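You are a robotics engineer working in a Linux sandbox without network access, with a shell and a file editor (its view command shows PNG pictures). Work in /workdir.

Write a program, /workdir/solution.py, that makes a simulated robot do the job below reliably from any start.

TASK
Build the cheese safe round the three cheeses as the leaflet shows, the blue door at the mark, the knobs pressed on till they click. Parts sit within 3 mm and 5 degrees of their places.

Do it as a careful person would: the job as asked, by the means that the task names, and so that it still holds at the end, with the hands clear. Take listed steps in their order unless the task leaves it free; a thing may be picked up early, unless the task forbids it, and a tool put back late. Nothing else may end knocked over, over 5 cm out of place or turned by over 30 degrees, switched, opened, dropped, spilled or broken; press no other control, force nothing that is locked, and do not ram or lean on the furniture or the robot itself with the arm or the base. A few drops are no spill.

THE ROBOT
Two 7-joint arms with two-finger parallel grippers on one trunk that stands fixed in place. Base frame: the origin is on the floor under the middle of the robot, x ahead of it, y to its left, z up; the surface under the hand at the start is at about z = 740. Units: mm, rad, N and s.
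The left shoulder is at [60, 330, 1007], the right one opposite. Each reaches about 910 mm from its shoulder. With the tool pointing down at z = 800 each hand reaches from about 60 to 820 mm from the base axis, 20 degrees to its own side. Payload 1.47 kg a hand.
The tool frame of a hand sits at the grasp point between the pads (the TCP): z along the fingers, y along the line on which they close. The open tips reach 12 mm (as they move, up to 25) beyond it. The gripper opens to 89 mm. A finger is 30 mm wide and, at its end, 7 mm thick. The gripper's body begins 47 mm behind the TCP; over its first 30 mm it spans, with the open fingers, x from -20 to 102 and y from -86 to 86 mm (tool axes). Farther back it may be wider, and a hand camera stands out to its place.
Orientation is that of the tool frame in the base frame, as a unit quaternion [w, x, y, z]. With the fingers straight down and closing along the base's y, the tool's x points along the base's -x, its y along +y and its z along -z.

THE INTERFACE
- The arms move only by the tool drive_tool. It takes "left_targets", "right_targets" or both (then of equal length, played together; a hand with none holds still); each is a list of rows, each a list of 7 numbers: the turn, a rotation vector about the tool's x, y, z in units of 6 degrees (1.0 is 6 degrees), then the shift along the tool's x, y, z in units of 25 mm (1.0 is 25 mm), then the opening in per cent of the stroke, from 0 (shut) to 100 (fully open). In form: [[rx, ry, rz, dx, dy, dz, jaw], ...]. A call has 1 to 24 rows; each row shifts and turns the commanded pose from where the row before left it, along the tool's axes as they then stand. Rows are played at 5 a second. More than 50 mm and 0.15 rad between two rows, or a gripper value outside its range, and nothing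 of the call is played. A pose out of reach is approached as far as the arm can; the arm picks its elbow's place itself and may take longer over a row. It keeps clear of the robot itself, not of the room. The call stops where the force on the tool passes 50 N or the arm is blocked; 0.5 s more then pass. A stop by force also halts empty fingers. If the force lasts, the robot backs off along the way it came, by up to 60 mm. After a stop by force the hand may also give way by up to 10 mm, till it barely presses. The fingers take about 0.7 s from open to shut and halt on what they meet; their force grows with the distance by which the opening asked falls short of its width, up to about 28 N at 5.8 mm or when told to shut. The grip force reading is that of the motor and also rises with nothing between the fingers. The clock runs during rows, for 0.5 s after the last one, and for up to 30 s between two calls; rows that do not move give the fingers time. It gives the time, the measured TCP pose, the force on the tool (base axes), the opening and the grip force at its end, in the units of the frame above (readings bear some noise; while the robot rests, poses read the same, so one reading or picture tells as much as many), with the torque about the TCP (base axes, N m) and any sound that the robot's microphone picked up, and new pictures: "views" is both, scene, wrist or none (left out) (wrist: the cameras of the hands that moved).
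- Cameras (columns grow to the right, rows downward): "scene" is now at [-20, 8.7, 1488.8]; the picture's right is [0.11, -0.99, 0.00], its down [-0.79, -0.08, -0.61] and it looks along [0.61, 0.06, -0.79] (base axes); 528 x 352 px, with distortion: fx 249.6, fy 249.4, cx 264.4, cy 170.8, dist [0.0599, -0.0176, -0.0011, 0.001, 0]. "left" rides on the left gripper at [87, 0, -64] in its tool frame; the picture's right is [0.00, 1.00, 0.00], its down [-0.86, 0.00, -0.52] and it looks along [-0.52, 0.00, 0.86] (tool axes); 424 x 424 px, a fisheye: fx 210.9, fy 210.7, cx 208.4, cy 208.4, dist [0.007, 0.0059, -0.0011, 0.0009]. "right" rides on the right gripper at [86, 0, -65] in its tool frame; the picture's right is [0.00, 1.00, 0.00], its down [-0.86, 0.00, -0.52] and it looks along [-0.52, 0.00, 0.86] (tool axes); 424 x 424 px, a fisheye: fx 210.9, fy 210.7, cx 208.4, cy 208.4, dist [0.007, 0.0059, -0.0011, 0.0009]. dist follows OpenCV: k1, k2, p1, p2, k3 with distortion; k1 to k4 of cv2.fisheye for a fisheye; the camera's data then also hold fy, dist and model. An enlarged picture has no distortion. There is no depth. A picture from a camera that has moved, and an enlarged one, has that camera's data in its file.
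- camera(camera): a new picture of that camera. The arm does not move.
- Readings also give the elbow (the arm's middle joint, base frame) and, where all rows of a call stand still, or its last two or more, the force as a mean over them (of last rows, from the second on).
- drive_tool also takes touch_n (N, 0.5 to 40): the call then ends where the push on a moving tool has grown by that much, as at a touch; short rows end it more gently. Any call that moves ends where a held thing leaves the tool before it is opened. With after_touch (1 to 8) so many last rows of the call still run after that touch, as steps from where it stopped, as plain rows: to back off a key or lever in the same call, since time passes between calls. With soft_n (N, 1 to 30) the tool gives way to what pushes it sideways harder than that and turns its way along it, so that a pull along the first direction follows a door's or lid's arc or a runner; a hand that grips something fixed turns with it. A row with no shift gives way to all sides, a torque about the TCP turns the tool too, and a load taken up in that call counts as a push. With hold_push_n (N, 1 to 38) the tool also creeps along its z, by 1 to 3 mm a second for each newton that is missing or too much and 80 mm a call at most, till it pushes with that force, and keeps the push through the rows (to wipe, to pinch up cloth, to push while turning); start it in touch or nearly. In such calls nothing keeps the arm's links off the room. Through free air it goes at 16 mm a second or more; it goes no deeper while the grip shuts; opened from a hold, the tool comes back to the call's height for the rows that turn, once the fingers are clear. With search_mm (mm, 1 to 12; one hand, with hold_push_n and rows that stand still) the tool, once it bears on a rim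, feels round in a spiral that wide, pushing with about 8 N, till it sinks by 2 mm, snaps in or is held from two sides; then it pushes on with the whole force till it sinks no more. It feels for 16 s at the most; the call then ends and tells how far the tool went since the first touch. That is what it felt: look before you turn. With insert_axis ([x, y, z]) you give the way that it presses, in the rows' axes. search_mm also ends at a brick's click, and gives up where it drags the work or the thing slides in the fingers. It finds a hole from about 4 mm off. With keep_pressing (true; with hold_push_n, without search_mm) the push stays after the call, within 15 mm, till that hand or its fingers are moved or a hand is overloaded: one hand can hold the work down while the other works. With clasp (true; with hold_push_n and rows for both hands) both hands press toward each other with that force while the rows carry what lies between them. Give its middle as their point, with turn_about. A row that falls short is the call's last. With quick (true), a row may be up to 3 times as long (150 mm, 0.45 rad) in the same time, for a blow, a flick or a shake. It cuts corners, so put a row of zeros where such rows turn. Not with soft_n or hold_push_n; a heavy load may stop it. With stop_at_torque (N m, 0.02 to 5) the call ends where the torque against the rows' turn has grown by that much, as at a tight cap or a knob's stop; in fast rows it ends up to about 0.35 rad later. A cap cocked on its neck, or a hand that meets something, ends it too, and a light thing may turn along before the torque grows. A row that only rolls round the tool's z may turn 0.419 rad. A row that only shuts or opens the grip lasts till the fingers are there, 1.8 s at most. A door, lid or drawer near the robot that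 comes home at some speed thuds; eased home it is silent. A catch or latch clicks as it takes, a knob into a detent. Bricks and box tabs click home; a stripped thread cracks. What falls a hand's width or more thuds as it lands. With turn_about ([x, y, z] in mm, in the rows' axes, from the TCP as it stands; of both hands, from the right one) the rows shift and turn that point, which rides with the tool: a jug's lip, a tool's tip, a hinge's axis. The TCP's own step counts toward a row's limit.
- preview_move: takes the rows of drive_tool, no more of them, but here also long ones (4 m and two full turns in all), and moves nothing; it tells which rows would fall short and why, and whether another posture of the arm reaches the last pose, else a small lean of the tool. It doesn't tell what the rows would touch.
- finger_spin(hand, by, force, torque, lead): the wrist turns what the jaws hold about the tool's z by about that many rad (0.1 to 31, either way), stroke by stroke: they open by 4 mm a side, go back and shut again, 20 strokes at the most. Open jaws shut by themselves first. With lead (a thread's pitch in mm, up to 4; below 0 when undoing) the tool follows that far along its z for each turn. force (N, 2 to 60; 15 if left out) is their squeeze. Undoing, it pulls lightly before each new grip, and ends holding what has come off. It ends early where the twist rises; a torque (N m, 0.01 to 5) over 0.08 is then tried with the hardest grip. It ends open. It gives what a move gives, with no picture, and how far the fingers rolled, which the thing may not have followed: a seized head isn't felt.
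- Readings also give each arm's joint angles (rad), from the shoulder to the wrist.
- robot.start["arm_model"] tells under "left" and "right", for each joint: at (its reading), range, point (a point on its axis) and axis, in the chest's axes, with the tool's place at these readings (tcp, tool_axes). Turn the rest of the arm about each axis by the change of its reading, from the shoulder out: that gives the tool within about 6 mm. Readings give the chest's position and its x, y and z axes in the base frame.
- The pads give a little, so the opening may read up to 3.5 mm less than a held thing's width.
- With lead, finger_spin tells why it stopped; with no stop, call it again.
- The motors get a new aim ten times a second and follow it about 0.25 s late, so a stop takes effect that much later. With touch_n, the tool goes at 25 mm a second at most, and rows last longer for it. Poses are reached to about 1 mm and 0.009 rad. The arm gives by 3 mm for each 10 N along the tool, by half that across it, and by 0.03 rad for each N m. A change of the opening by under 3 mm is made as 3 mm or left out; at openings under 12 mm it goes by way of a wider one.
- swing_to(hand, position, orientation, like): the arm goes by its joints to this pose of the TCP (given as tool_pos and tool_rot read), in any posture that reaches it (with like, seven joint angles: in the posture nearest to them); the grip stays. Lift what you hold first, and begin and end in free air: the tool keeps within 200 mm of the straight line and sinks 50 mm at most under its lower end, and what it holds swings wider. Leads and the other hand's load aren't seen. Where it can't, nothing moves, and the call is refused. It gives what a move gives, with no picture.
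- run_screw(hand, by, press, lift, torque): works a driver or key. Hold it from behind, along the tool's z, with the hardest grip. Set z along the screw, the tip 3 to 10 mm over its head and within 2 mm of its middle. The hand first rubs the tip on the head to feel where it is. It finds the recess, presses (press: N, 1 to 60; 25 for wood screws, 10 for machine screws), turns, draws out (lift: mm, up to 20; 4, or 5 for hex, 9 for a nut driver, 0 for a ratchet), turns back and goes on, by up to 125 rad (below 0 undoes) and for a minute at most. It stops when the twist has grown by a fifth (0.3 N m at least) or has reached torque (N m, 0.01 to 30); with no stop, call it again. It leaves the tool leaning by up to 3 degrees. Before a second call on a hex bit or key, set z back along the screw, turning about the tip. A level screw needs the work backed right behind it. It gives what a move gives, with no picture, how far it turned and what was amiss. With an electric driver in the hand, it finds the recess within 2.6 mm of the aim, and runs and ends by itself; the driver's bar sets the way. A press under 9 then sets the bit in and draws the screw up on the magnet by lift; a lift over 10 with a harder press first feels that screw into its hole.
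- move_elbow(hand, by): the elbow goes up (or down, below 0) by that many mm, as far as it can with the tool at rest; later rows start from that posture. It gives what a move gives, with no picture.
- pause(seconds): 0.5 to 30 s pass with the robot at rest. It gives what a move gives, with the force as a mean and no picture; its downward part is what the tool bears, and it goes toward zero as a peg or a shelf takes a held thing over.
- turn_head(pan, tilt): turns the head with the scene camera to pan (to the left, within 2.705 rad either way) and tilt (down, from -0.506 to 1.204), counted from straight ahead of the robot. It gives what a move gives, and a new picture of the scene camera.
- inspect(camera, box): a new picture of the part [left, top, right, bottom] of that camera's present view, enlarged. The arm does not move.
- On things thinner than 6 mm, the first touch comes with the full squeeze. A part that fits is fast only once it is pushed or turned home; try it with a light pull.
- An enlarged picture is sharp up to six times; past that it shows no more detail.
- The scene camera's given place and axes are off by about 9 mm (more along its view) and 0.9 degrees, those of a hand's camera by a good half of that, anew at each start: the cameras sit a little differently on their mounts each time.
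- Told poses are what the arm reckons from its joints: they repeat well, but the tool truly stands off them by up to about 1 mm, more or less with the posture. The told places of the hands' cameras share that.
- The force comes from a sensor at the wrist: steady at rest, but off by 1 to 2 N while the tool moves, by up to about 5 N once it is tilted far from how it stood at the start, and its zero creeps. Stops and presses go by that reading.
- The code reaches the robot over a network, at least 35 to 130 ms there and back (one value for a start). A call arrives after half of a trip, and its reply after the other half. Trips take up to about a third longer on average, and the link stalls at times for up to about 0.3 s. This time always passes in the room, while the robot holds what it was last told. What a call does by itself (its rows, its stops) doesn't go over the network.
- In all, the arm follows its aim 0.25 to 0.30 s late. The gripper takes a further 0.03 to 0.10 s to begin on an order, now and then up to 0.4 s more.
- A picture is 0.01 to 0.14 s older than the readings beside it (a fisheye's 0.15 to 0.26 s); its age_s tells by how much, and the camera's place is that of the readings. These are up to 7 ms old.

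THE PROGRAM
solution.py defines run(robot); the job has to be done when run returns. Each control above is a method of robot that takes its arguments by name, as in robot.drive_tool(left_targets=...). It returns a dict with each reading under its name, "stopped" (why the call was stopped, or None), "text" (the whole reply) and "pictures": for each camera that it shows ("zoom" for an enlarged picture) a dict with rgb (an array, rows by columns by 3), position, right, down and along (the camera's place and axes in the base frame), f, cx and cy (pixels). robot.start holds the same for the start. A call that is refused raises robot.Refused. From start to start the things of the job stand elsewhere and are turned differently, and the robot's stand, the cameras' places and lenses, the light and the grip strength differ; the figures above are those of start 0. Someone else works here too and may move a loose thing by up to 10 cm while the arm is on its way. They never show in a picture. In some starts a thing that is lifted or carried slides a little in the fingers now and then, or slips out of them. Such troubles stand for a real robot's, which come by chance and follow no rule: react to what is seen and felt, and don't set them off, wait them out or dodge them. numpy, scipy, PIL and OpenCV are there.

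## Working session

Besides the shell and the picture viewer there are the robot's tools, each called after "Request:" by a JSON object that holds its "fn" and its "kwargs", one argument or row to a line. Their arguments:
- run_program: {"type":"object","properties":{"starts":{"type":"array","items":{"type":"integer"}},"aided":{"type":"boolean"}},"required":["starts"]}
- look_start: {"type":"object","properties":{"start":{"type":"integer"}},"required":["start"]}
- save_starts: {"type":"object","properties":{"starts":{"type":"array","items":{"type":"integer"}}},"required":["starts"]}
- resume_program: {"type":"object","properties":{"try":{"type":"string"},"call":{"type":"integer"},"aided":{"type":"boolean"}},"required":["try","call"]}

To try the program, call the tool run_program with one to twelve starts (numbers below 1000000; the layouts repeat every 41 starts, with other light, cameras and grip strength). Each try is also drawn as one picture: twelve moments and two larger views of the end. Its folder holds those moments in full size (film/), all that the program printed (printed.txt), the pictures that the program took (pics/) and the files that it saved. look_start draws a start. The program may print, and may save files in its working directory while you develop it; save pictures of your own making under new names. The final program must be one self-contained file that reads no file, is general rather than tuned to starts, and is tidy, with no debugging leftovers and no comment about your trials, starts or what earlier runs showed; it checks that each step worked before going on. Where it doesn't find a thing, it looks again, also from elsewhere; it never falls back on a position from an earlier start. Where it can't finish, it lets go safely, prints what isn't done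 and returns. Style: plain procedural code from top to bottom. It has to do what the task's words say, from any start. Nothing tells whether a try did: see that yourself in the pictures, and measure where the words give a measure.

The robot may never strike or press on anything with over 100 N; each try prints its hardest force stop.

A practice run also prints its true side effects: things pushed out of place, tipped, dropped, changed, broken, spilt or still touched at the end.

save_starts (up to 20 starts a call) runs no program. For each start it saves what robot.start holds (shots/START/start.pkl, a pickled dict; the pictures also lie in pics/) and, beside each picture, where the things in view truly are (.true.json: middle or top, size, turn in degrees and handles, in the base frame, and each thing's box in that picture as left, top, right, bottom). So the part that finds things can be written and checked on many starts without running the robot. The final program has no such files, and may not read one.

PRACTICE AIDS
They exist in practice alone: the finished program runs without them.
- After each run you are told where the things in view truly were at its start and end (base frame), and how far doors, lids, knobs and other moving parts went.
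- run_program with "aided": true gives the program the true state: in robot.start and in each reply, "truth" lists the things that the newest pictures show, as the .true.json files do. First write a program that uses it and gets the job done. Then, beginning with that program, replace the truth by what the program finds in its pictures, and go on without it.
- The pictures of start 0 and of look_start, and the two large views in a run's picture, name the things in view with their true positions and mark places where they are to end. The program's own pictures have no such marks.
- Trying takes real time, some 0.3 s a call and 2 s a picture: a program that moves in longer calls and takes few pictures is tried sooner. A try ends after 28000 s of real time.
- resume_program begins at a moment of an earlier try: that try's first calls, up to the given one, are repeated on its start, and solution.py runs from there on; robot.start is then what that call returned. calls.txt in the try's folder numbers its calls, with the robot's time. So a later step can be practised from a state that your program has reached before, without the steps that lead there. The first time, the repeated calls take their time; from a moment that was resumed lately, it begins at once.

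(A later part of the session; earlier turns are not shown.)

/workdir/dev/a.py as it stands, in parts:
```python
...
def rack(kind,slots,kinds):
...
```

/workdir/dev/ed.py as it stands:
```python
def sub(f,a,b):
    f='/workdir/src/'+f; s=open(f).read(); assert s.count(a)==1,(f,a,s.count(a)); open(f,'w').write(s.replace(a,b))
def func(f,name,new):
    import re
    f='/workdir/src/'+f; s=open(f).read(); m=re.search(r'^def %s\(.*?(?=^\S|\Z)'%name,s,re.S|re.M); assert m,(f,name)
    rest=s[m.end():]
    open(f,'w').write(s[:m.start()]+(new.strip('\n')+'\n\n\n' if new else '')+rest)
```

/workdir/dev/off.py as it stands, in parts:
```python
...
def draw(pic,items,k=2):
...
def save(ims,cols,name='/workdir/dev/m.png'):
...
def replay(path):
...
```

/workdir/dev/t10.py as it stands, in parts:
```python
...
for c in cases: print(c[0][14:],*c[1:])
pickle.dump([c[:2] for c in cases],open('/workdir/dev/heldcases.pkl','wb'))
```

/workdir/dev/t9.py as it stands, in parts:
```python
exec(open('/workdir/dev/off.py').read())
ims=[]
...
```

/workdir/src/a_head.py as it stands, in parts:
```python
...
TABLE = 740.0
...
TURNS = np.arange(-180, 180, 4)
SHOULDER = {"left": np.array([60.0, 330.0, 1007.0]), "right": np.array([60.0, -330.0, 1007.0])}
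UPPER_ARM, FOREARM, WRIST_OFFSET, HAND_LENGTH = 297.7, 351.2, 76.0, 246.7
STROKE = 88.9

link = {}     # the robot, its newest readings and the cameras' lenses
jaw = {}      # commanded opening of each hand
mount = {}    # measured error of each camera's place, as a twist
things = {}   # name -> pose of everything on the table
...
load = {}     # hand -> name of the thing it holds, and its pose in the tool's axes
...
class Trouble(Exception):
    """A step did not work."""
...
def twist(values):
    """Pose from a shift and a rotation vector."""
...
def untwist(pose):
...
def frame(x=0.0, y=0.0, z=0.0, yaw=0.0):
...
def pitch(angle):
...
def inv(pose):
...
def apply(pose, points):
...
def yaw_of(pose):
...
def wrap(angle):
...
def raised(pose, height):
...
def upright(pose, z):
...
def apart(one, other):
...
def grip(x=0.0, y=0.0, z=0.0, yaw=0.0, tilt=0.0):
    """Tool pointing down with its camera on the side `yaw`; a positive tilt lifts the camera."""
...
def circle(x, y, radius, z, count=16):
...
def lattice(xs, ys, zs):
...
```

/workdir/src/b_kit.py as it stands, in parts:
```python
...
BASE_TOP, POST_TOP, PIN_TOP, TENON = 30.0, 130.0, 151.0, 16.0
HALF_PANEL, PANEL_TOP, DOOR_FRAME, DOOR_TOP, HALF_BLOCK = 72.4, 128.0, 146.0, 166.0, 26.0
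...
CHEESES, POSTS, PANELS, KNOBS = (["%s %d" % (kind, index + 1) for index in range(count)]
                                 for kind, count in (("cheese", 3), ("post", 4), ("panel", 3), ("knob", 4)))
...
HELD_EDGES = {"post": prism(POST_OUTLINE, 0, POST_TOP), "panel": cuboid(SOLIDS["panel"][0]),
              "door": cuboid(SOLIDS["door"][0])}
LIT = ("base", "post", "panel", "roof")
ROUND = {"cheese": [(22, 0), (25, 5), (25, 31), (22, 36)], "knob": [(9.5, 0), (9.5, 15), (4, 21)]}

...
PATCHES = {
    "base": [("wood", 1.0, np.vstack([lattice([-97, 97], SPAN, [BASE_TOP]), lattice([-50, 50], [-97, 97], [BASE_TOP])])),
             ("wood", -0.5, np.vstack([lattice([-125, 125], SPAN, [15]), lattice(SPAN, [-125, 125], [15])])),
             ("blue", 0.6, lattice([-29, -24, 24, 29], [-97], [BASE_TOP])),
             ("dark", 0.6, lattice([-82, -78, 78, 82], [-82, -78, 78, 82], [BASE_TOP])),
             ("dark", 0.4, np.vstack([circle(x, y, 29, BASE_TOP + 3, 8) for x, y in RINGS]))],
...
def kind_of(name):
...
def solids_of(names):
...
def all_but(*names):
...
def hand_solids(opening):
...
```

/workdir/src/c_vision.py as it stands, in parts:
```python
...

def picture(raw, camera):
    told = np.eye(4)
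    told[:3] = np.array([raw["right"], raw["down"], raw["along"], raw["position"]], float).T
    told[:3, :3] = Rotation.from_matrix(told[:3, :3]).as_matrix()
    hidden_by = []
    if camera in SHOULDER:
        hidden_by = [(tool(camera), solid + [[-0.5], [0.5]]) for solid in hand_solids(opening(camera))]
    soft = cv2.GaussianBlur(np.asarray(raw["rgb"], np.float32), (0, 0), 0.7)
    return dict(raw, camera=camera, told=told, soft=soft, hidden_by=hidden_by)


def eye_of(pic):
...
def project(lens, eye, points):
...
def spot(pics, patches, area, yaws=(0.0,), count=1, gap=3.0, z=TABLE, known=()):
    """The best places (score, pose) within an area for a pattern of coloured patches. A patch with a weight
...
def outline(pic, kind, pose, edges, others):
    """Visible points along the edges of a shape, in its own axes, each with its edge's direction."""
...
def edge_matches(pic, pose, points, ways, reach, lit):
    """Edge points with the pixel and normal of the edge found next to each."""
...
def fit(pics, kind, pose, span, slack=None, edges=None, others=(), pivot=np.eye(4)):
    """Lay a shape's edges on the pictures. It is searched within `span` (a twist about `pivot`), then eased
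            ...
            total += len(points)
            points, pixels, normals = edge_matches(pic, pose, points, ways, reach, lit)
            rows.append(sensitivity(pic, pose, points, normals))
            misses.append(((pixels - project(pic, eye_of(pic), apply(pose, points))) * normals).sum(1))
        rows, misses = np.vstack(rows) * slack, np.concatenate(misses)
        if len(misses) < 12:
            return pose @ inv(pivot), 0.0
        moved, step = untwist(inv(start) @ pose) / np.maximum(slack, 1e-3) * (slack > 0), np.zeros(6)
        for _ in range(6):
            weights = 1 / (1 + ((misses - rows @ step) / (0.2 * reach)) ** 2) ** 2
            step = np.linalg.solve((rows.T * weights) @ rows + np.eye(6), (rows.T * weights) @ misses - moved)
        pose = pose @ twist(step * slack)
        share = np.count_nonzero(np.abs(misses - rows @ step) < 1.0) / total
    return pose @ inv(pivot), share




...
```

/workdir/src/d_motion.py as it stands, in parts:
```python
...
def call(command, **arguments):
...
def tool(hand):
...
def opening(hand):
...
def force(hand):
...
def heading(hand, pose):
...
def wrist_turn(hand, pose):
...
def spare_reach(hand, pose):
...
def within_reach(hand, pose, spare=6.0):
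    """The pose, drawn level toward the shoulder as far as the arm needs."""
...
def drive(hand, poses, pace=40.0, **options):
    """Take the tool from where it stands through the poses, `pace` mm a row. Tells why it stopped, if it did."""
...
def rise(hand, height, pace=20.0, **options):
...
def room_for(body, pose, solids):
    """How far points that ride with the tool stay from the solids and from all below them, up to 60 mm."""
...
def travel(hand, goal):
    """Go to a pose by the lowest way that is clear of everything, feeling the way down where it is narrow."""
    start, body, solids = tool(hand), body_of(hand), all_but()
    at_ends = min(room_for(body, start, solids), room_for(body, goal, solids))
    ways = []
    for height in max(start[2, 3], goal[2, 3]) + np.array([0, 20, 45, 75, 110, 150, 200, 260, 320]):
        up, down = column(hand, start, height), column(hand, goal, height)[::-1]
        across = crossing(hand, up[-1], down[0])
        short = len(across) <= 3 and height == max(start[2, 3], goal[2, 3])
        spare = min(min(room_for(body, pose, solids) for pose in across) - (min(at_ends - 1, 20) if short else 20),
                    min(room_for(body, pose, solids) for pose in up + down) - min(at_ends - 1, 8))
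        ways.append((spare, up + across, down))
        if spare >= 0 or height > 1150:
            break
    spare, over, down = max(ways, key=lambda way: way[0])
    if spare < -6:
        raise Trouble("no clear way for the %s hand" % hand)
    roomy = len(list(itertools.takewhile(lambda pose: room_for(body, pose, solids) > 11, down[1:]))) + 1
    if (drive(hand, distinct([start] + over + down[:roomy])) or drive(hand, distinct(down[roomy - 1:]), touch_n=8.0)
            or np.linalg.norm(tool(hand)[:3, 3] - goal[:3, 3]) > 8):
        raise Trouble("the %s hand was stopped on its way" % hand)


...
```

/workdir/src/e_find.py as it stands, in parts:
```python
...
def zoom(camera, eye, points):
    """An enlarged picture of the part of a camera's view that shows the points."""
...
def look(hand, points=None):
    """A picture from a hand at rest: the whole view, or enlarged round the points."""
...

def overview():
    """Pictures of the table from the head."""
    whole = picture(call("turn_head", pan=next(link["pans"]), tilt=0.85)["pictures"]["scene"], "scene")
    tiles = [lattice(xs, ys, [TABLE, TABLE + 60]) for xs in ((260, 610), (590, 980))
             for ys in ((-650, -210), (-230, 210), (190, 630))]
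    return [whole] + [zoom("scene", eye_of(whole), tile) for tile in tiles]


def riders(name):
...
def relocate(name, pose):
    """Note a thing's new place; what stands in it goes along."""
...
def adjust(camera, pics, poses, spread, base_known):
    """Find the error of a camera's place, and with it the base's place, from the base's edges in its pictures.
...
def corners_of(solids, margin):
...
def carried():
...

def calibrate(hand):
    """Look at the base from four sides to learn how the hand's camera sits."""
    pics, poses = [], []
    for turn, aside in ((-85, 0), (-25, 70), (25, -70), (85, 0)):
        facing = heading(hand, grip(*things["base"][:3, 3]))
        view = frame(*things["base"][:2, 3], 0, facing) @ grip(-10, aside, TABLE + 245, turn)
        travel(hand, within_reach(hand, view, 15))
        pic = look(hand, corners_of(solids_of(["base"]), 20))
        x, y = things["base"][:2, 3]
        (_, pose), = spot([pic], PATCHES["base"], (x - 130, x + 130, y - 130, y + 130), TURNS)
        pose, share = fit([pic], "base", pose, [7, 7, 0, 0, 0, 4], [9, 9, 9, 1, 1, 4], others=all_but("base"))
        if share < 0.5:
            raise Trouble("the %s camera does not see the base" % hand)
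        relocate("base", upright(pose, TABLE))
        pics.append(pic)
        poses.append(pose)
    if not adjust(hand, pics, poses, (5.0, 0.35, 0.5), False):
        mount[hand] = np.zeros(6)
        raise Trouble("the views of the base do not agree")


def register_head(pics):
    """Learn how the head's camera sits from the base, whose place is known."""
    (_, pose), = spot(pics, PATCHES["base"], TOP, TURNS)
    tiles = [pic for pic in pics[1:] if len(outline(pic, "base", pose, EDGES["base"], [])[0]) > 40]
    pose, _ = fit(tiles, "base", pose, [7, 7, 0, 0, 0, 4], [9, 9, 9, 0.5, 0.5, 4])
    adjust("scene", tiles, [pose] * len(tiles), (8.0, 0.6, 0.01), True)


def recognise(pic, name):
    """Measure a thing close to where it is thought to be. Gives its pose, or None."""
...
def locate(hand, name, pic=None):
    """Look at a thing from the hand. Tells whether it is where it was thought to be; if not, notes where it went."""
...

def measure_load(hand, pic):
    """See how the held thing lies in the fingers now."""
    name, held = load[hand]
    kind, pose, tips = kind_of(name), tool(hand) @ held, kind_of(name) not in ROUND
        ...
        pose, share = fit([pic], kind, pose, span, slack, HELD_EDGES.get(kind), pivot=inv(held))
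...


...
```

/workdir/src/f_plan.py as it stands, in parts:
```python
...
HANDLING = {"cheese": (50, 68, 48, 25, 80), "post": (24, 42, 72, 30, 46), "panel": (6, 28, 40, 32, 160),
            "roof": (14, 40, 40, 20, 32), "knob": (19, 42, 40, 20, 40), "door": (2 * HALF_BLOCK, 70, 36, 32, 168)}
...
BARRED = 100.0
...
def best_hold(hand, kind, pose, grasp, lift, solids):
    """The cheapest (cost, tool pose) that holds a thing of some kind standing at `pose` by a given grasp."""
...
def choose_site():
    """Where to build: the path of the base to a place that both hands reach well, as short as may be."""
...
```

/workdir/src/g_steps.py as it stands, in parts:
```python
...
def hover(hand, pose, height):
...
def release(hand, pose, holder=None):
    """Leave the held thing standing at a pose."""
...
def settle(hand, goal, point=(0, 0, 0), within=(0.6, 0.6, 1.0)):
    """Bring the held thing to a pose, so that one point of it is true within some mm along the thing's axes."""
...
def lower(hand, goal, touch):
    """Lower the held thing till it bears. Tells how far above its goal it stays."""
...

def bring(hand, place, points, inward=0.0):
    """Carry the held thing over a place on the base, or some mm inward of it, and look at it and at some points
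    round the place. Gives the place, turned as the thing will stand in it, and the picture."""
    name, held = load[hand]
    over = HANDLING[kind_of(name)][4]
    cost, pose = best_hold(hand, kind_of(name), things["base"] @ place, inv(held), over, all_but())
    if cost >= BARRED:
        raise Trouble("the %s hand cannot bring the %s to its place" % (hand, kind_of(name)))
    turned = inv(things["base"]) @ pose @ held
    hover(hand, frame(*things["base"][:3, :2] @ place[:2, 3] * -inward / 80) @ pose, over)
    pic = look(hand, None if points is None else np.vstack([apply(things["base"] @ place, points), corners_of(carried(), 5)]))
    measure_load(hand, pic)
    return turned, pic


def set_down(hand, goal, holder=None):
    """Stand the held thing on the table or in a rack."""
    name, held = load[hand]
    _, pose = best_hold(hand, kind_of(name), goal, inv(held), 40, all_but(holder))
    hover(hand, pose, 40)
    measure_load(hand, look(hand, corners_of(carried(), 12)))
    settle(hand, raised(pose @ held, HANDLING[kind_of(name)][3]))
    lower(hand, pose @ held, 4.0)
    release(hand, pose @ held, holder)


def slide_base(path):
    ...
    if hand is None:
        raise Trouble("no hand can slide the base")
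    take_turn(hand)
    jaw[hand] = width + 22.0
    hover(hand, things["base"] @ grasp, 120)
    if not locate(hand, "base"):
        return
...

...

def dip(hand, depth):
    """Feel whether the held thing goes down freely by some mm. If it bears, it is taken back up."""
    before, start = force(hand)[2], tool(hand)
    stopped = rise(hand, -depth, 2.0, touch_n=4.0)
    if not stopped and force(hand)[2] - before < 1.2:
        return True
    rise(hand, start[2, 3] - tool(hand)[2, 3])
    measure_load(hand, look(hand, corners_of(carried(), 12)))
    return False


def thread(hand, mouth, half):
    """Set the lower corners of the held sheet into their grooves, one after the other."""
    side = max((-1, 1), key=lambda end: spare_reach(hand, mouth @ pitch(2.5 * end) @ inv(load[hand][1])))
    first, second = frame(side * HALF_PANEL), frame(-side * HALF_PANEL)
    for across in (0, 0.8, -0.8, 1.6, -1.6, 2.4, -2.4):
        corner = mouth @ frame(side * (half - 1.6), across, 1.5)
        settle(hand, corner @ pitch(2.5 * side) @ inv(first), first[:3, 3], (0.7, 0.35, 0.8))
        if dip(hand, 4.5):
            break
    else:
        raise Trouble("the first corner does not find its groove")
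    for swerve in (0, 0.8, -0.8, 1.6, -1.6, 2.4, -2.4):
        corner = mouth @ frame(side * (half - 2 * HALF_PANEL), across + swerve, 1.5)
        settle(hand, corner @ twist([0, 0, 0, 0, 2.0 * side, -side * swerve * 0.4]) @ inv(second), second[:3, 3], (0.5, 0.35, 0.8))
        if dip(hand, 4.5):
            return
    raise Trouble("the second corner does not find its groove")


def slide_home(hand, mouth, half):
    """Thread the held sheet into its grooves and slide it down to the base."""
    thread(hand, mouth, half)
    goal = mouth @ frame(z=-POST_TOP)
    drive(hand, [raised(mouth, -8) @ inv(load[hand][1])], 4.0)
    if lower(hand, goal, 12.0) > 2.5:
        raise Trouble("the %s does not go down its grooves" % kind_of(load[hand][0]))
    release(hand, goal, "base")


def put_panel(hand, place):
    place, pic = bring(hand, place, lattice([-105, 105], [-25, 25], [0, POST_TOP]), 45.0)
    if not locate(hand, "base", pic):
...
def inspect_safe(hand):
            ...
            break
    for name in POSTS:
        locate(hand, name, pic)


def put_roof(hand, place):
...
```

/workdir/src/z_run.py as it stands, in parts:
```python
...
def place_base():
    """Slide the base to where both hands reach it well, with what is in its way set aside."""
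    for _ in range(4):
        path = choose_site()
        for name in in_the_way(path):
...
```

```bash
cd /workdir && cat > dev/e1.py <<'EOF'
exec(open('/workdir/dev/ed.py').read())
func('c_vision.py','picture','''
def picture(raw, camera):
    told = np.eye(4)
    told[:3] = np.array([raw["right"], raw["down"], raw["along"], raw["position"]], float).T
    told[:3, :3] = Rotation.from_matrix(told[:3, :3]).as_matrix()
    hand = camera if camera in SHOULDER else link["at work"]
    hidden_by = [(tool(hand), solid + [[-0.5], [0.5]]) for solid in hand_solids(opening(hand))]
    soft = cv2.GaussianBlur(np.asarray(raw["rgb"], np.float32), (0, 0), 0.7)
    return dict(raw, camera=camera, told=told, soft=soft, hidden_by=hidden_by)
''')
func('e_find.py','overview','''
def overview():
    """Pictures of the table from the head."""
    whole = link["head"] = picture(call("turn_head", pan=next(link["pans"]), tilt=0.85)["pictures"]["scene"], "scene")
    tiles = [lattice(xs, ys, [TABLE, TABLE + 60]) for xs in ((260, 610), (590, 980))
             for ys in ((-650, -210), (-230, 210), (190, 630))]
    return [whole] + [zoom("scene", eye_of(whole), tile) for tile in tiles]
''')
func('e_find.py','calibrate','''
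def fit_base(pics, pose, others=()):
    """Lay the base on pictures from a camera whose place is not yet known well."""
    return max((fit(pics, "base", raised(pose, height), [7, 7, 0, 0, 0, 4], [9, 9, 9, 1, 1, 4], others=others)
                for height in (0, -5, 5, -10, 10)), key=lambda found: found[1])


def calibrate(hand):
    """Look at the base from four sides to learn how the hand's camera sits."""
    pics, poses = [], []
    for turn, aside in ((-85, 0), (-25, 70), (25, -70), (85, 0)):
        facing = heading(hand, grip(*things["base"][:3, 3]))
        view = frame(*things["base"][:2, 3], 0, facing) @ grip(-10, aside, TABLE + 245, turn)
        travel(hand, within_reach(hand, view, 15))
        pic = look(hand, corners_of(solids_of(["base"]), 20))
        x, y = things["base"][:2, 3]
        (_, pose), = spot([pic], PATCHES["base"], (x - 130, x + 130, y - 130, y + 130), TURNS)
        pose, share = fit_base([pic], pose, all_but("base"))
        if share < 0.6:
            raise Trouble("the %s camera does not see the base" % hand)
        if apart(pose, things["base"]) > 20:
            relocate("base", upright(pose, TABLE))
        pics.append(pic)
        poses.append(pose)
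    relocate("base", upright(poses[-1], TABLE))
    if not adjust(hand, pics, poses, (5.0, 0.35, 0.5), False):
        mount[hand] = np.zeros(6)
        raise Trouble("the views of the base do not agree")
''')
sub('e_find.py','''    pose, _ = fit(tiles, "base", pose, [7, 7, 0, 0, 0, 4], [9, 9, 9, 0.5, 0.5, 4])
    adjust("scene", tiles, [pose] * len(tiles), (8.0, 0.6, 0.01), True)''','''    adjust("scene", tiles, [fit_base(tiles, pose)[0]] * len(tiles), (8.0, 0.6, 0.01), True)''')
func('e_find.py','measure_load','''
def fit_load(hand, pic, slide, span, slack):
    """Lay the held thing on a picture, as if it had slid in the jaws by a twist. Gives its pose in the tool's
    axes and its merit: the share of its edges that was found, less a little for having slid."""
    name, held = load[hand]
    kind = kind_of(name)
    free = np.array([1, 1, 1, 1, kind not in ROUND, 1])
    pose, share = fit([pic], kind, tool(hand) @ twist(slide) @ held, span * free, slack * free, HELD_EDGES.get(kind),
                      all_but(), inv(held))
    moved = untwist(inv(tool(hand)) @ pose @ inv(held))
    return inv(tool(hand)) @ pose, share - 0.003 * (np.linalg.norm(moved[:3]) + abs(moved[4]))


def search_load(hand, pic, slack):
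    """Find the held thing in a picture, wherever it may have slid."""
    name, _ = load[hand]
    depths, tips = ((0, 10), (0,)) if kind_of(name) in ROUND else ((0, 12, 24), (0, -8, 8, -16, 16))
    held, merit = max((fit_load(hand, pic, [x, 0, z, 0, tip, 0], [6, 0, 7, 0, 5, 0], slack)
                       for x in (0, -10, 10) for z in depths for tip in tips), key=lambda found: found[1])
    if merit < 0.4:
        raise Trouble("the %s is not seen in the fingers" % kind_of(name))
    load[hand] = name, held


def measure_load(hand, pic=None):
    """See how the held thing lies in the fingers now. A panel shows the hand only its edge, which tells little."""
    name, _ = load[hand]
    pic, edge_on = pic or look(hand, corners_of(carried(), 12)), kind_of(name) == "panel"
    for _ in range(2):
        load[hand] = name, fit_load(hand, pic, [0] * 6, [0] * 6, [0.5 * edge_on, 1, 0, 0.5, 0, 0.7])[0]
    if not edge_on:
        search_load(hand, pic, [2, 1, 1.5, 0.5, 2, 0.7])
    link["hanging"] = force(hand)[2]
''')
sub('d_motion.py','''        spare = min(min(room_for(body, pose, solids) for pose in across) - (min(at_ends - 1, 20) if short else 20),
                    min(room_for(body, pose, solids) for pose in up + down) - min(at_ends - 1, 8))
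        ways.append((spare, up + across, down))
        if spare >= 0 or height > 1150:
            break
    spare, over, down = max(ways, key=lambda way: way[0])
''','''        overhead = min(room_for(body, pose, solids) for pose in across) - (min(at_ends - 1, 20) if short else 20)
        spare = min(overhead, min(room_for(body, pose, solids) for pose in up + down) - min(at_ends - 1, 8), 0)
        ways.append((spare, min(overhead - SLIDING_ROOM * (hand in load and not short), 0), up + across, down))
        if ways[-1][:2] == (0, 0) or height > 1150:
            break
    spare, _, over, down = max(ways, key=lambda way: way[:2])
''')
sub('a_head.py','STROKE = 88.9\n','STROKE = 88.9\nSLIDING_ROOM = 15.0           # kept free under a carried thing, in case it slides in the fingers\n')
func('g_steps.py','set_in','''
def set_in(hand, goal, clear, touch, point=(0, 0, 0), holder="base"):
    """Lower the held thing into its place from `clear` mm above it. Where it bears too early, try round about."""
    for x, y in ((0, 0), (0, 0), (2, 0), (-2, 0), (0, 2), (0, -2)):
        settle(hand, raised(goal @ frame(x, y), clear), point)
        height = lower(hand, goal, touch)
        if height < 3.5:
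            return release(hand, goal, holder)
        rise(hand, max(clear - height, 0.0) + 5.0)
        measure_load(hand)
    raise Trouble("the %s does not go into its place" % kind_of(load[hand][0]))


def show(hand, pose):
    """Hold a panel near a pose, turned so that the head sees its face, and see from there how it hangs."""
    if kind_of(load[hand][0]) != "panel":
        return
    head, grasp = eye_of(link["head"]), inv(load[hand][1])
    way = (head - pose)[:3, 3] / np.linalg.norm((head - pose)[:3, 3])
    turned = [pose @ frame(yaw=turn) for turn in (0, 12, -12, 24, -24, 36, -36)]
    hover(hand, max(turned, key=lambda at: min(abs(way @ at[:3, 1]), 0.25) - (abs(wrist_turn(hand, at @ grasp)) > 150)) @ grasp, 20)
    call("pause", seconds=0.5)
    search_load(hand, zoom("scene", head, corners_of(carried(), 25)), [2, 0.5, 2, 0.3, 2, 0.3])
''')
func('g_steps.py','bring','''
def bring(hand, place, points, inward=0.0):
    """Carry the held thing over a place on the base, or some mm inward of it, and look at it and at some points
    round the place. Gives the place, turned as the thing will stand in it, and the picture."""
    name, held = load[hand]
    over = HANDLING[kind_of(name)][4]
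    cost, pose = best_hold(hand, kind_of(name), things["base"] @ place, inv(held), over, all_but())
    if cost >= BARRED:
        raise Trouble("the %s hand cannot bring the %s to its place" % (hand, kind_of(name)))
    waiting = frame(*things["base"][:3, :2] @ place[:2, 3] * -inward / 80) @ raised(pose @ held, over)
    show(hand, waiting)
    hover(hand, waiting @ inv(load[hand][1]), 0)
    pic = look(hand, None if points is None else np.vstack([apply(things["base"] @ place, points), corners_of(carried(), 5)]))
    measure_load(hand, pic)
    return inv(things["base"]) @ pose @ held, pic
''')
func('g_steps.py','set_down','''
def set_down(hand, goal, holder=None):
    """Stand the held thing on the table or in a rack."""
    name, held = load[hand]
    goal = best_hold(hand, kind_of(name), goal, inv(held), 40, all_but(holder))[1] @ held
    show(hand, raised(goal, 50))
    hover(hand, goal @ inv(load[hand][1]), 45)
    measure_load(hand)
    set_in(hand, goal, HANDLING[kind_of(name)][3], 4.0, holder=holder)
''')
sub('g_steps.py','''        raise Trouble("no hand can slide the base")
''','''        raise Trouble("no hand can slide the base")
    if width < 10:   # held by a single wall, the base may swing: it is only drawn a little nearer
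        path = path[:2] + [pose for pose in path[2:]
                           if apart(pose, path[0]) < 55 and abs(wrap(yaw_of(pose) - yaw_of(path[0]))) < 15]
''')
func('g_steps.py','dip','''
def dip(hand, depth):
    """Feel whether the held thing goes down freely by some mm. If it bears, it is taken back up."""
    start = tool(hand)
    if not rise(hand, -depth, 2.0, touch_n=4.0) and force(hand)[2] - link["hanging"] < 1.5:
        return True
    rise(hand, start[2, 3] - tool(hand)[2, 3])
    if force(hand)[2] - link["hanging"] > 2.5:
        raise Trouble("the %s hangs lower than it seemed" % kind_of(load[hand][0]))
    measure_load(hand)
    return False
''')
func('g_steps.py','thread','''
def thread(hand, mouth, half):
    """Set the lower corners of the held sheet into their grooves, one after the other."""
    side = max((-1, 1), key=lambda end: spare_reach(hand, mouth @ pitch(2.5 * end) @ inv(load[hand][1])))
    first, second = frame(side * HALF_PANEL), frame(-side * HALF_PANEL)
    for inset, across in ((2, 0), (3, 0.8), (3, -0.8), (3, 1.6), (3, -1.6), (3.5, 0)):
        corner = mouth @ frame(side * (half - inset), across, 1.5)
        settle(hand, corner @ pitch(2.5 * side) @ inv(first), first[:3, 3], (0.7, 0.35, 0.8))
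        if dip(hand, 4.5):
            break
    else:
        raise Trouble("the first corner does not find its groove")
    for nudge, swerve in ((0.2, 0), (1.2, 0), (0.8, 0.8), (0.8, -0.8), (0.8, 1.6), (0.8, -1.6), (2.2, 0)):
        corner = mouth @ frame(side * (half + nudge - 2 * HALF_PANEL), across + swerve, 1.5)
        settle(hand, corner @ twist([0, 0, 0, 0, 2.0 * side, -side * swerve * 0.4]) @ inv(second), second[:3, 3], (0.5, 0.35, 0.8))
        if dip(hand, 4.5):
            return
    raise Trouble("the second corner does not find its groove")
''')
func('g_steps.py','slide_home','''
def slide_home(hand, mouth, half):
    """Thread the held sheet into its grooves and slide it down to the base."""
    thread(hand, mouth, half)
    goal = mouth @ frame(z=-POST_TOP)
    drive(hand, [raised(mouth, -8) @ inv(load[hand][1])], 4.0)
    if force(hand)[2] - link["hanging"] > 3.0 or abs(lower(hand, goal, 12.0)) > 3.0:
        raise Trouble("the %s does not go down its grooves" % kind_of(load[hand][0]))
    name = release(hand, goal, "base")
    if recognise(look(hand), name) is None:
        raise Trouble("the %s does not stand in its grooves" % kind_of(name))
''')
sub('g_steps.py','''    for name in POSTS:
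        locate(hand, name, pic)
''','''    for name in POSTS:
        pose = recognise(pic, name)
        things[name] = things[name] if pose is None else pose
''')
sub('z_run.py','''    for _ in range(4):
        path = choose_site()''','''    for _ in range(6):
        path = choose_site()''')
EOF
python dev/e1.py && python - <<'EOF'
import re,glob
for f in glob.glob('/workdir/src/*.py'):
    s=open(f).read(); t=re.sub(r'\n{4,}','\n\n\n',s)
    if t!=s: open(f,'w').write(t)
EOF
cat > dev/t12.py <<'EOF'
exec(open('/workdir/dev/off.py').read())
from multiprocessing import Pool
cases=pickle.load(open('/workdir/dev/heldcases.pkl','rb'))
cases=[c for c in cases if c[1]!='panel' and not('028_start7' in c[0] and 60<int(c[0][-7:-4])<100)]
def one(a):
    i,(f,kind)=a; rng=np.random.default_rng(i)
    pics,kind,pose,span,slack,edges,others,pivot=replay(f); pic=pics[0]; hand=pic['camera']
    T=pose@pivot; held=inv(pivot); globals()['tool']=lambda h:T; globals()['force']=lambda h:np.zeros(3)
    load[hand]=kind,held; measure_load(hand,pic); ref=load[hand][1]; out=[untwist(ref@inv(held))]
    for k in range(3):
        d=[rng.uniform(-5,5),0,rng.uniform(0,25 if kind=='post' else 12),0,rng.uniform(-8,8)*(kind not in ROUND),0]
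        load[hand]=kind,inv(twist(d))@held
        try: measure_load(hand,pic); e=inv(ref)@load[hand][1]; out.append(np.r_[np.hypot(*e[:2,3]),e[2,3]])
        except Trouble: out.append(np.array([99,99]))
    return f[14:-4],kind,out
with Pool(8) as p:
    R=p.map(one,list(enumerate(cases)))
for kind in('cheese','knob','post','roof','door'):
    r=[x for x in R if x[1]==kind]; D=np.array([x[2][0] for x in r]); E=np.abs(np.array([x[2][1:] for x in r]).reshape(-1,2))
    print(kind,len(r),'unmoved mean',D.mean(0),'max',np.abs(D).max(0),'| slid xy,z med',np.median(E,0),'bad',((E[:,0]>1.5)|(E[:,1]>3)).sum(),'of',len(E))
    for x in r:
        if np.abs(x[2][0]).max()>2.5 or np.abs(x[2][1:]).max()>3: print('   ',x[0],*[np.round(v,1) for v in x[2]])
EOF
nproc; time python dev/t12.py
```

```text
2multiprocessing.pool.RemoteTraceback: 
"""
Traceback (most recent call last):
  File "/workdir/dev/t12.py", line 9, in one
    load[hand]=kind,held; measure_load(hand,pic); ref=load[hand][1]; out=[untwist(ref@inv(held))]
                          ~~~~~~~~~~~~^^^^^^^^^^
  File "/workdir/src/e_find.py", line 256, in measure_load
    search_load(hand, pic, [2, 1, 1.5, 0.5, 2, 0.7])
    ~~~~~~~~~~~^^^^^^^^^^^^^^^^^^^^^^^^^^^^^^^^^^^^^
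  File "/workdir/src/e_find.py", line 245, in search_load
    raise Trouble("the %s is not seen in the fingers" % kind_of(name))
Trouble: the knob is not seen in the fingers
"""

The above exception was the direct cause of the following exception:

Traceback (most recent call last):
  File "/workdir/dev/t12.py", line 17, in <module>
    R=p.map(one,list(enumerate(cases)))
Trouble: the knob is not seen in the fingers

real	0m56.006s
user	1m48.112s
sys	0m0.384s
```

```bash
cd /workdir && cat > dev/t13.py <<'EOF'
exec(open('/workdir/dev/off.py').read())
cases=pickle.load(open('/workdir/dev/heldcases.pkl','rb'))
ims=[]
for kind,n in(('knob',8),('cheese',4)):
  cs=[c for c in cases if c[1]==kind]; cs=cs[::max(1,len(cs)//n)][:n]
  for f,kind in cs:
    pics,kind,pose,span,slack,edges,others,pivot=replay(f); pic=pics[0]
    im=draw(pic,[(kind,pose,None)],2); u=project(pic,eye_of(pic),apply(pose,[0,0,10 if kind=='knob' else 18]))*2
    s=pic['f']/115*(22 if kind=='knob' else 45)*2
    im=cv2.getRectSubPix(im,(int(2*s),int(2*s)),tuple(u.tolist())); ims.append(cv2.resize(np.clip(255*(im/255.)**.7,0,255).astype(np.uint8),(300,300)))
    print(f[14:],round(pic['f']))
save(ims,4)
EOF
python dev/t13.py
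```

```text
024_start0/fit010.pkl 623
024_start4/fit010.pkl 637
026_start0/fit019.pkl 628
026_start4/fit019.pkl 643
028_start0/fit022.pkl 622
028_start4/fit022.pkl 641
028_start4/fit141.pkl 394
028_start7/fit022.pkl 643
024_start0/fit007.pkl 406
026_start0/fit031.pkl 219
028_start0/fit029.pkl 215
028_start7/fit029.pkl 216
```

View /workdir/dev/m.png

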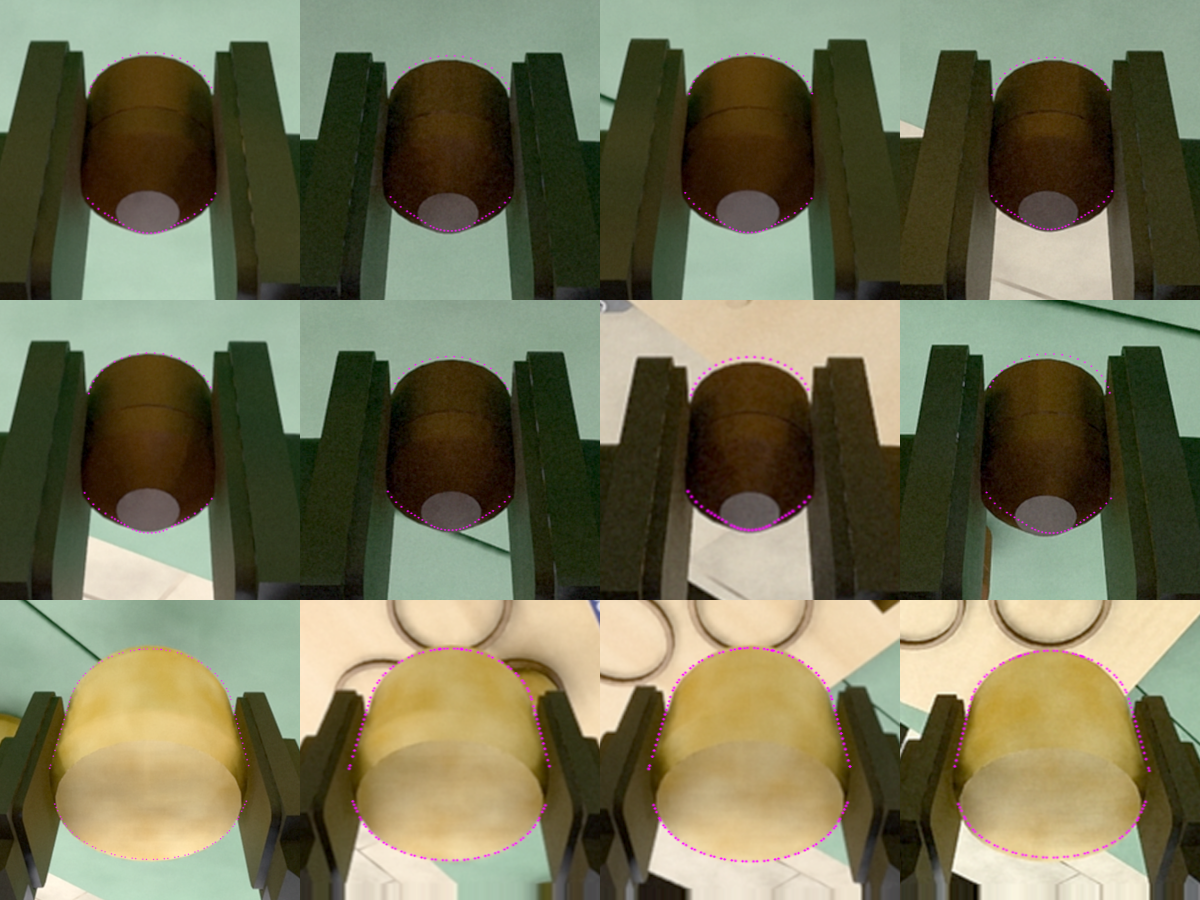

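```bash
cd /workdir && cat > dev/t14.py <<'EOF'
exec(open('/workdir/dev/off.py').read())
from scipy.optimize import minimize
kind=sys.argv[1]
C=[]
for f in sorted(glob.glob('/workdir/runs/028*/fit*.pkl')):
    a=pickle.load(open(f,'rb'))
    if a[1]!=kind: continue
    heldc=not np.allclose(a[7],np.eye(4))
    if heldc and np.any(a[3]): continue
    pics,_,pose,span,slack,edges,others,pivot=replay(f); pic=pics[0]
    pic['told']=eye_of(pic); pic['camera']='x'; mount['x']=np.zeros(6)
    pose,sh=fit([pic],kind,pose,[3,3,0,0,0,0],others=others)
    C.append([pic,pose,others,heldc])
print(len(C),sum(c[3] for c in C))
def hull(pic,pose,prof):
    rim=np.vstack([circle(0,0,r,z,48) for r,z in prof]); u=project(pic,eye_of(pic),apply(pose,rim)).astype(np.float32)
    return cv2.convexHull(u)
prof=np.array(eval(sys.argv[2]),float); ROUND[kind]=prof
for it in range(4):
    M=[]
    for c in C:
        pic,pose,others,h=c
        c[1],sh=fit([pic],kind,pose,[1,1,0,0,0,0],others=others)
        pts,ways=outline(pic,kind,c[1],None,list(others)); _,pix,_=edge_matches(pic,c[1],pts,ways,4 if it<2 else 3,False); M.append((pix[::2],sh))
    print(it,prof.round(2).tolist(),'share held',np.mean([m[1] for m,c in zip(M,C) if c[3]]).round(2),'table',np.mean([m[1] for m,c in zip(M,C) if not c[3]]).round(2))
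    def res(v):
        p=v[:prof.size].reshape(-1,2); o=[]
        for (pic,pose,_,h),(pix,_),d in zip(C,M,v[prof.size:].reshape(-1,2)):
            H=hull(pic,pose@frame(*d),p); o+= [cv2.pointPolygonTest(H,(float(a),float(b)),True) for a,b in pix]
        return np.r_[o,(p-prof).ravel()*1.0]
    from scipy.sparse import lil_matrix
    n=sum(len(m[0]) for m in M); S=lil_matrix((n+prof.size,prof.size+2*len(C)),dtype=int); S[:,:prof.size]=1; k=0
    for i,m in enumerate(M): S[k:k+len(m[0]),prof.size+2*i:prof.size+2*i+2]=1; k+=len(m[0])
    def jac(v):
        r0=res(v); J=np.zeros((len(r0),len(v)))
        for j in range(prof.size): e=np.zeros(len(v)); e[j]=.05; J[:,j]=(res(v+e)-r0)/.05
        for j in range(2):
            e=np.zeros(len(v)); e[prof.size+j::2]=.05; J[:,prof.size+j::2]=((res(v+e)-r0)/.05)[:,None]*S[:,prof.size+j::2].toarray()
        return J
    s=least_squares(res,np.r_[prof.ravel(),np.zeros(2*len(C))],jac=jac,loss='cauchy',f_scale=.7,max_nfev=12)
    prof=s.x[:prof.size].reshape(-1,2); ROUND[kind]=prof
    for c,d in zip(C,s.x[prof.size:].reshape(-1,2)): c[1]=c[1]@frame(*d)
print(prof.round(2).tolist())
EOF
(python dev/t14.py knob "[(9.3,0),(9.5,10),(9.4,15),(7.5,18.3),(4,21)]" & python dev/t14.py cheese "[(22,0),(25,5),(25,31),(22,36)]"; wait)
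```

```text
29 14
0 [[22.0, 0.0], [25.0, 5.0], [25.0, 31.0], [22.0, 36.0]] share held 0.67 table 0.79
1 [[23.04, -1.71], [25.24, 4.82], [25.22, 28.9], [22.12, 35.35]] share held 0.83 table 0.92
2 [[22.93, -2.24], [25.26, 4.69], [25.26, 28.78], [22.07, 35.36]] share held 0.85 table 0.92
3 [[22.97, -2.5], [25.3, 4.48], [25.29, 28.63], [22.04, 35.26]] share held 0.85 table 0.92
[[22.94, -2.5], [25.29, 4.51], [25.29, 28.64], [22.07, 35.24]]
38 19
0 [[9.3, 0.0], [9.5, 10.0], [9.4, 15.0], [7.5, 18.3], [4.0, 21.0]] share held 0.64 table 0.82
1 [[9.44, 0.45], [9.45, 10.13], [9.39, 15.84], [8.93, 16.62], [4.0, 21.17]] share held 0.88 table 1.0
2 [[9.41, 0.85], [9.42, 10.18], [9.39, 16.09], [9.04, 16.8], [4.14, 21.33]] share held 0.88 table 0.99
3 [[9.38, 1.26], [9.39, 10.19], [9.39, 16.24], [9.08, 17.03], [4.27, 21.51]] share held 0.87 table 1.0
[[9.4, 1.2], [9.35, 10.19], [9.39, 16.2], [9.09, 16.98], [4.23, 21.49]]
```

```bash
cd /workdir && python - <<'EOF'
exec(open('/workdir/dev/ed.py').read())
sub('b_kit.py','ROUND = {"cheese": [(22, 0), (25, 5), (25, 31), (22, 36)], "knob": [(9.5, 0), (9.5, 15), (4, 21)]}','ROUND = {"cheese": [(22, 0), (25, 6), (25, 30), (22, 36)], "knob": [(9.5, 0), (9.5, 16), (4, 21)]}')
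s=open('/workdir/dev/t12.py').read().replace('Pool(8)','Pool(2)').replace("cases=[c for c in cases if c[1]!='panel'","cases=[c for c in cases if '/028' in c[0] and c[1]!='panel'").replace("out=[untwist(ref@inv(held))]","out=[np.r_[untwist(ref@inv(held)),fit_load(hand,pic,[0]*6,[0]*6,[.1]*6)[1]]]").replace("range(3)","range(2)")
open('/workdir/dev/t12.py','w').write(s)
EOF
time OMP_NUM_THREADS=1 python dev/t12.py
```

```text
cheese 14 unmoved mean [-0.63 -0.3   0.4   0.02 -0.    0.01  0.7 ] max [3.64 1.05 7.09 0.15 0.   0.07 0.85] | slid xy,z med [0.5  0.15] bad 11 of 28
    028_start0/fit029 [-1.1  0.   0.5  0.1  0.   0.1  0.7] [0. 0.] [12.4 17.5]
    028_start4/fit033 [-2.2 -0.   0.8 -0.1 -0.   0.   0.7] [3.9 1.9] [0.2 0.1]
    028_start9/fit041 [-3.6 -1.   7.1  0.2 -0.  -0.   0.6] [6.4 9.2] [4.6 7.6]
    028_start9/fit046 [-1.7 -0.5  1.  -0.  -0.  -0.   0.7] [4.7 3. ] [0.4 0.2]
knob 19 unmoved mean [-1.25 -0.3   0.69  0.01 -0.   -0.01  0.94] max [2.02 0.88 1.5  0.14 0.   0.04 1.  ] | slid xy,z med [0.07 0.06] bad 0 of 38
post 10 unmoved mean [-0.32  0.46  0.67 -0.03  0.07 -0.12  0.94] max [2.01 1.16 4.06 0.58 0.71 0.69 0.99] | slid xy,z med [0.11 0.13] bad 3 of 20
    028_start0/fit064 [-1.6  0.5  0.3 -0.3 -0.1 -0.3  1. ] [11.5 27.4] [ 0.1 -0.1]
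    028_start0/fit080 [-0.1  1.2  0.5 -0.2  0.2  0.3  0.9] [ 2.  -0.5] [ 9.9 23.7]
    028_start7/fit050 [ 1.8 -0.1  4.1 -0.1  0.   0.1  0.9] [ 0.2 -0.1] [0. 0.]
roof 1 unmoved mean [ 0.67 -0.32 -0.38  0.07  0.21 -0.15  0.96] max [0.67 0.32 0.38 0.07 0.21 0.15 0.96] | slid xy,z med [0.08 0.02] bad 0 of 2
door 1 unmoved mean [ 1.91  0.04 -0.67  0.02 -1.45 -0.04  0.97] max [1.91 0.04 0.67 0.02 1.45 0.04 0.97] | slid xy,z med [0.17 5.25] bad 1 of 2
    028_start4/fit148 [ 1.9  0.  -0.7  0.  -1.5 -0.   1. ] [  0.2 -10.4] [0.1 0.1]
real	0m26.413s
user	0m48.445s
sys	0m0.160s
```

```bash
cd /workdir && cat > dev/t15.py <<'EOF'
exec(open('/workdir/dev/off.py').read())
cases=pickle.load(open('/workdir/dev/heldcases.pkl','rb'))
cases=[c for c in cases if '/028' in c[0] and c[1]!='panel' and not('028_start7' in c[0] and 60<int(c[0][-7:-4])<100)]
ims=[]
for i,(f,kind) in enumerate(cases):
    if not any(a in f for a in sys.argv[1:]): continue
    rng=np.random.default_rng(i)
    pics,kind,pose,span,slack,edges,others,pivot=replay(f); pic=pics[0]; hand=pic['camera']
    T=pose@pivot; held=inv(pivot); tool=lambda h:T; force=lambda h:np.zeros(3)
    load[hand]=kind,held; measure_load(hand,pic); ref=load[hand][1]
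    print(f[14:],kind,'ref',untwist(ref@inv(held)),fit_load(hand,pic,[0]*6,[0]*6,[.1]*6)[1])
    worst=(0,ref)
    for k in range(2):
        d=[rng.uniform(-5,5),0,rng.uniform(0,25 if kind=='post' else 12),0,rng.uniform(-8,8)*(kind not in ROUND),0]
        load[hand]=kind,inv(twist(d))@held; measure_load(hand,pic); e=untwist(load[hand][1]@inv(ref))
        print('   d',np.round(d,1),'err',e,fit_load(hand,pic,[0]*6,[0]*6,[.1]*6)[1])
        if np.linalg.norm(e)>worst[0]: worst=np.linalg.norm(e),load[hand][1]
    ims.append(draw(pic,[(kind,T@worst[1],HELD_EDGES.get(kind))],1))
save(ims,3)
EOF
python dev/t15.py 028_start0/fit029 028_start9/fit041 028_start4/fit033 028_start0/fit064 028_start0/fit080 028_start4/fit148
```

```text
028_start0/fit029.pkl cheese ref [-1.1   0.02  0.5   0.05  0.    0.07] 0.7421778726381937
   d [4.4 0.  6.1 0.  0.  0. ] err [ 0.01  0.01 -0.01  0.02  0.   -0.03] 0.7499864749472506
   d [-4.2  0.   7.3  0.  -0.   0. ] err [ 12.54  -1.09 -17.39   0.02   0.    -0.08] 0.7126297273710174
028_start0/fit064.pkl post ref [-1.56  0.49  0.25 -0.28 -0.14 -0.3 ] 0.9880684029237462
   d [-1.7  0.  24.7  0.  -2.9  0. ] err [ -3.7   -0.4  -26.49   0.77   7.41   0.19] 0.6749954619327446
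   d [ 2.9  0.  21.7  0.  -1.7  0. ] err [-0.08  0.02  0.08  0.05  0.04  0.23] 0.9999842419676949
028_start0/fit080.pkl post ref [-0.09  1.16  0.46 -0.19  0.17  0.34] 0.9378808166324928
   d [4.6 0.  5.2 0.  5.3 0. ] err [-0.73 -0.27  0.47  0.83  0.24 -0.04] 0.562484086552181
   d [-3.5  0.  12.8  0.  -5.8  0. ] err [-10.9   -0.58 -21.74  -0.15  10.32  -0.05] 0.6262168067737189
028_start4/fit033.pkl cheese ref [-2.2  -0.    0.84 -0.13 -0.    0.03] 0.685943088442975
   d [ 1.9  0.   9.8  0.  -0.   0. ] err [ 3.85  0.27 -1.92  0.14  0.   -0.03] 0.5932025982331575
   d [-4.6  0.   6.9  0.  -0.   0. ] err [ 0.19  0.13 -0.11  0.22  0.   -0.03] 0.7815002793836472
028_start4/fit148.pkl door ref [ 1.91  0.04 -0.67  0.02 -1.45 -0.04] 0.9738890532789646
   d [ 2.   0.   3.8  0.  -6.1  0. ] err [-2.63 -0.31 10.08 -0.12 -0.25 -0.01] 0.7758243875040886
   d [-1.8  0.  11.2  0.   4.6  0. ] err [ 0.06 -0.14 -0.07 -0.06  0.   -0.07] 0.9651822184883547
028_start9/fit041.pkl cheese ref [-3.64 -1.    7.09  0.15 -0.   -0.02] 0.609746610803634
   d [ 1.5  0.   0.5  0.  -0.   0. ] err [ 6.23  1.41 -9.22 -0.23  0.    0.  ] 0.6551687642163445
   d [ 3.4  0.   7.   0.  -0.   0. ] err [ 4.56  0.1  -7.66 -0.11 -0.    0.04] 0.6083161535459563
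```

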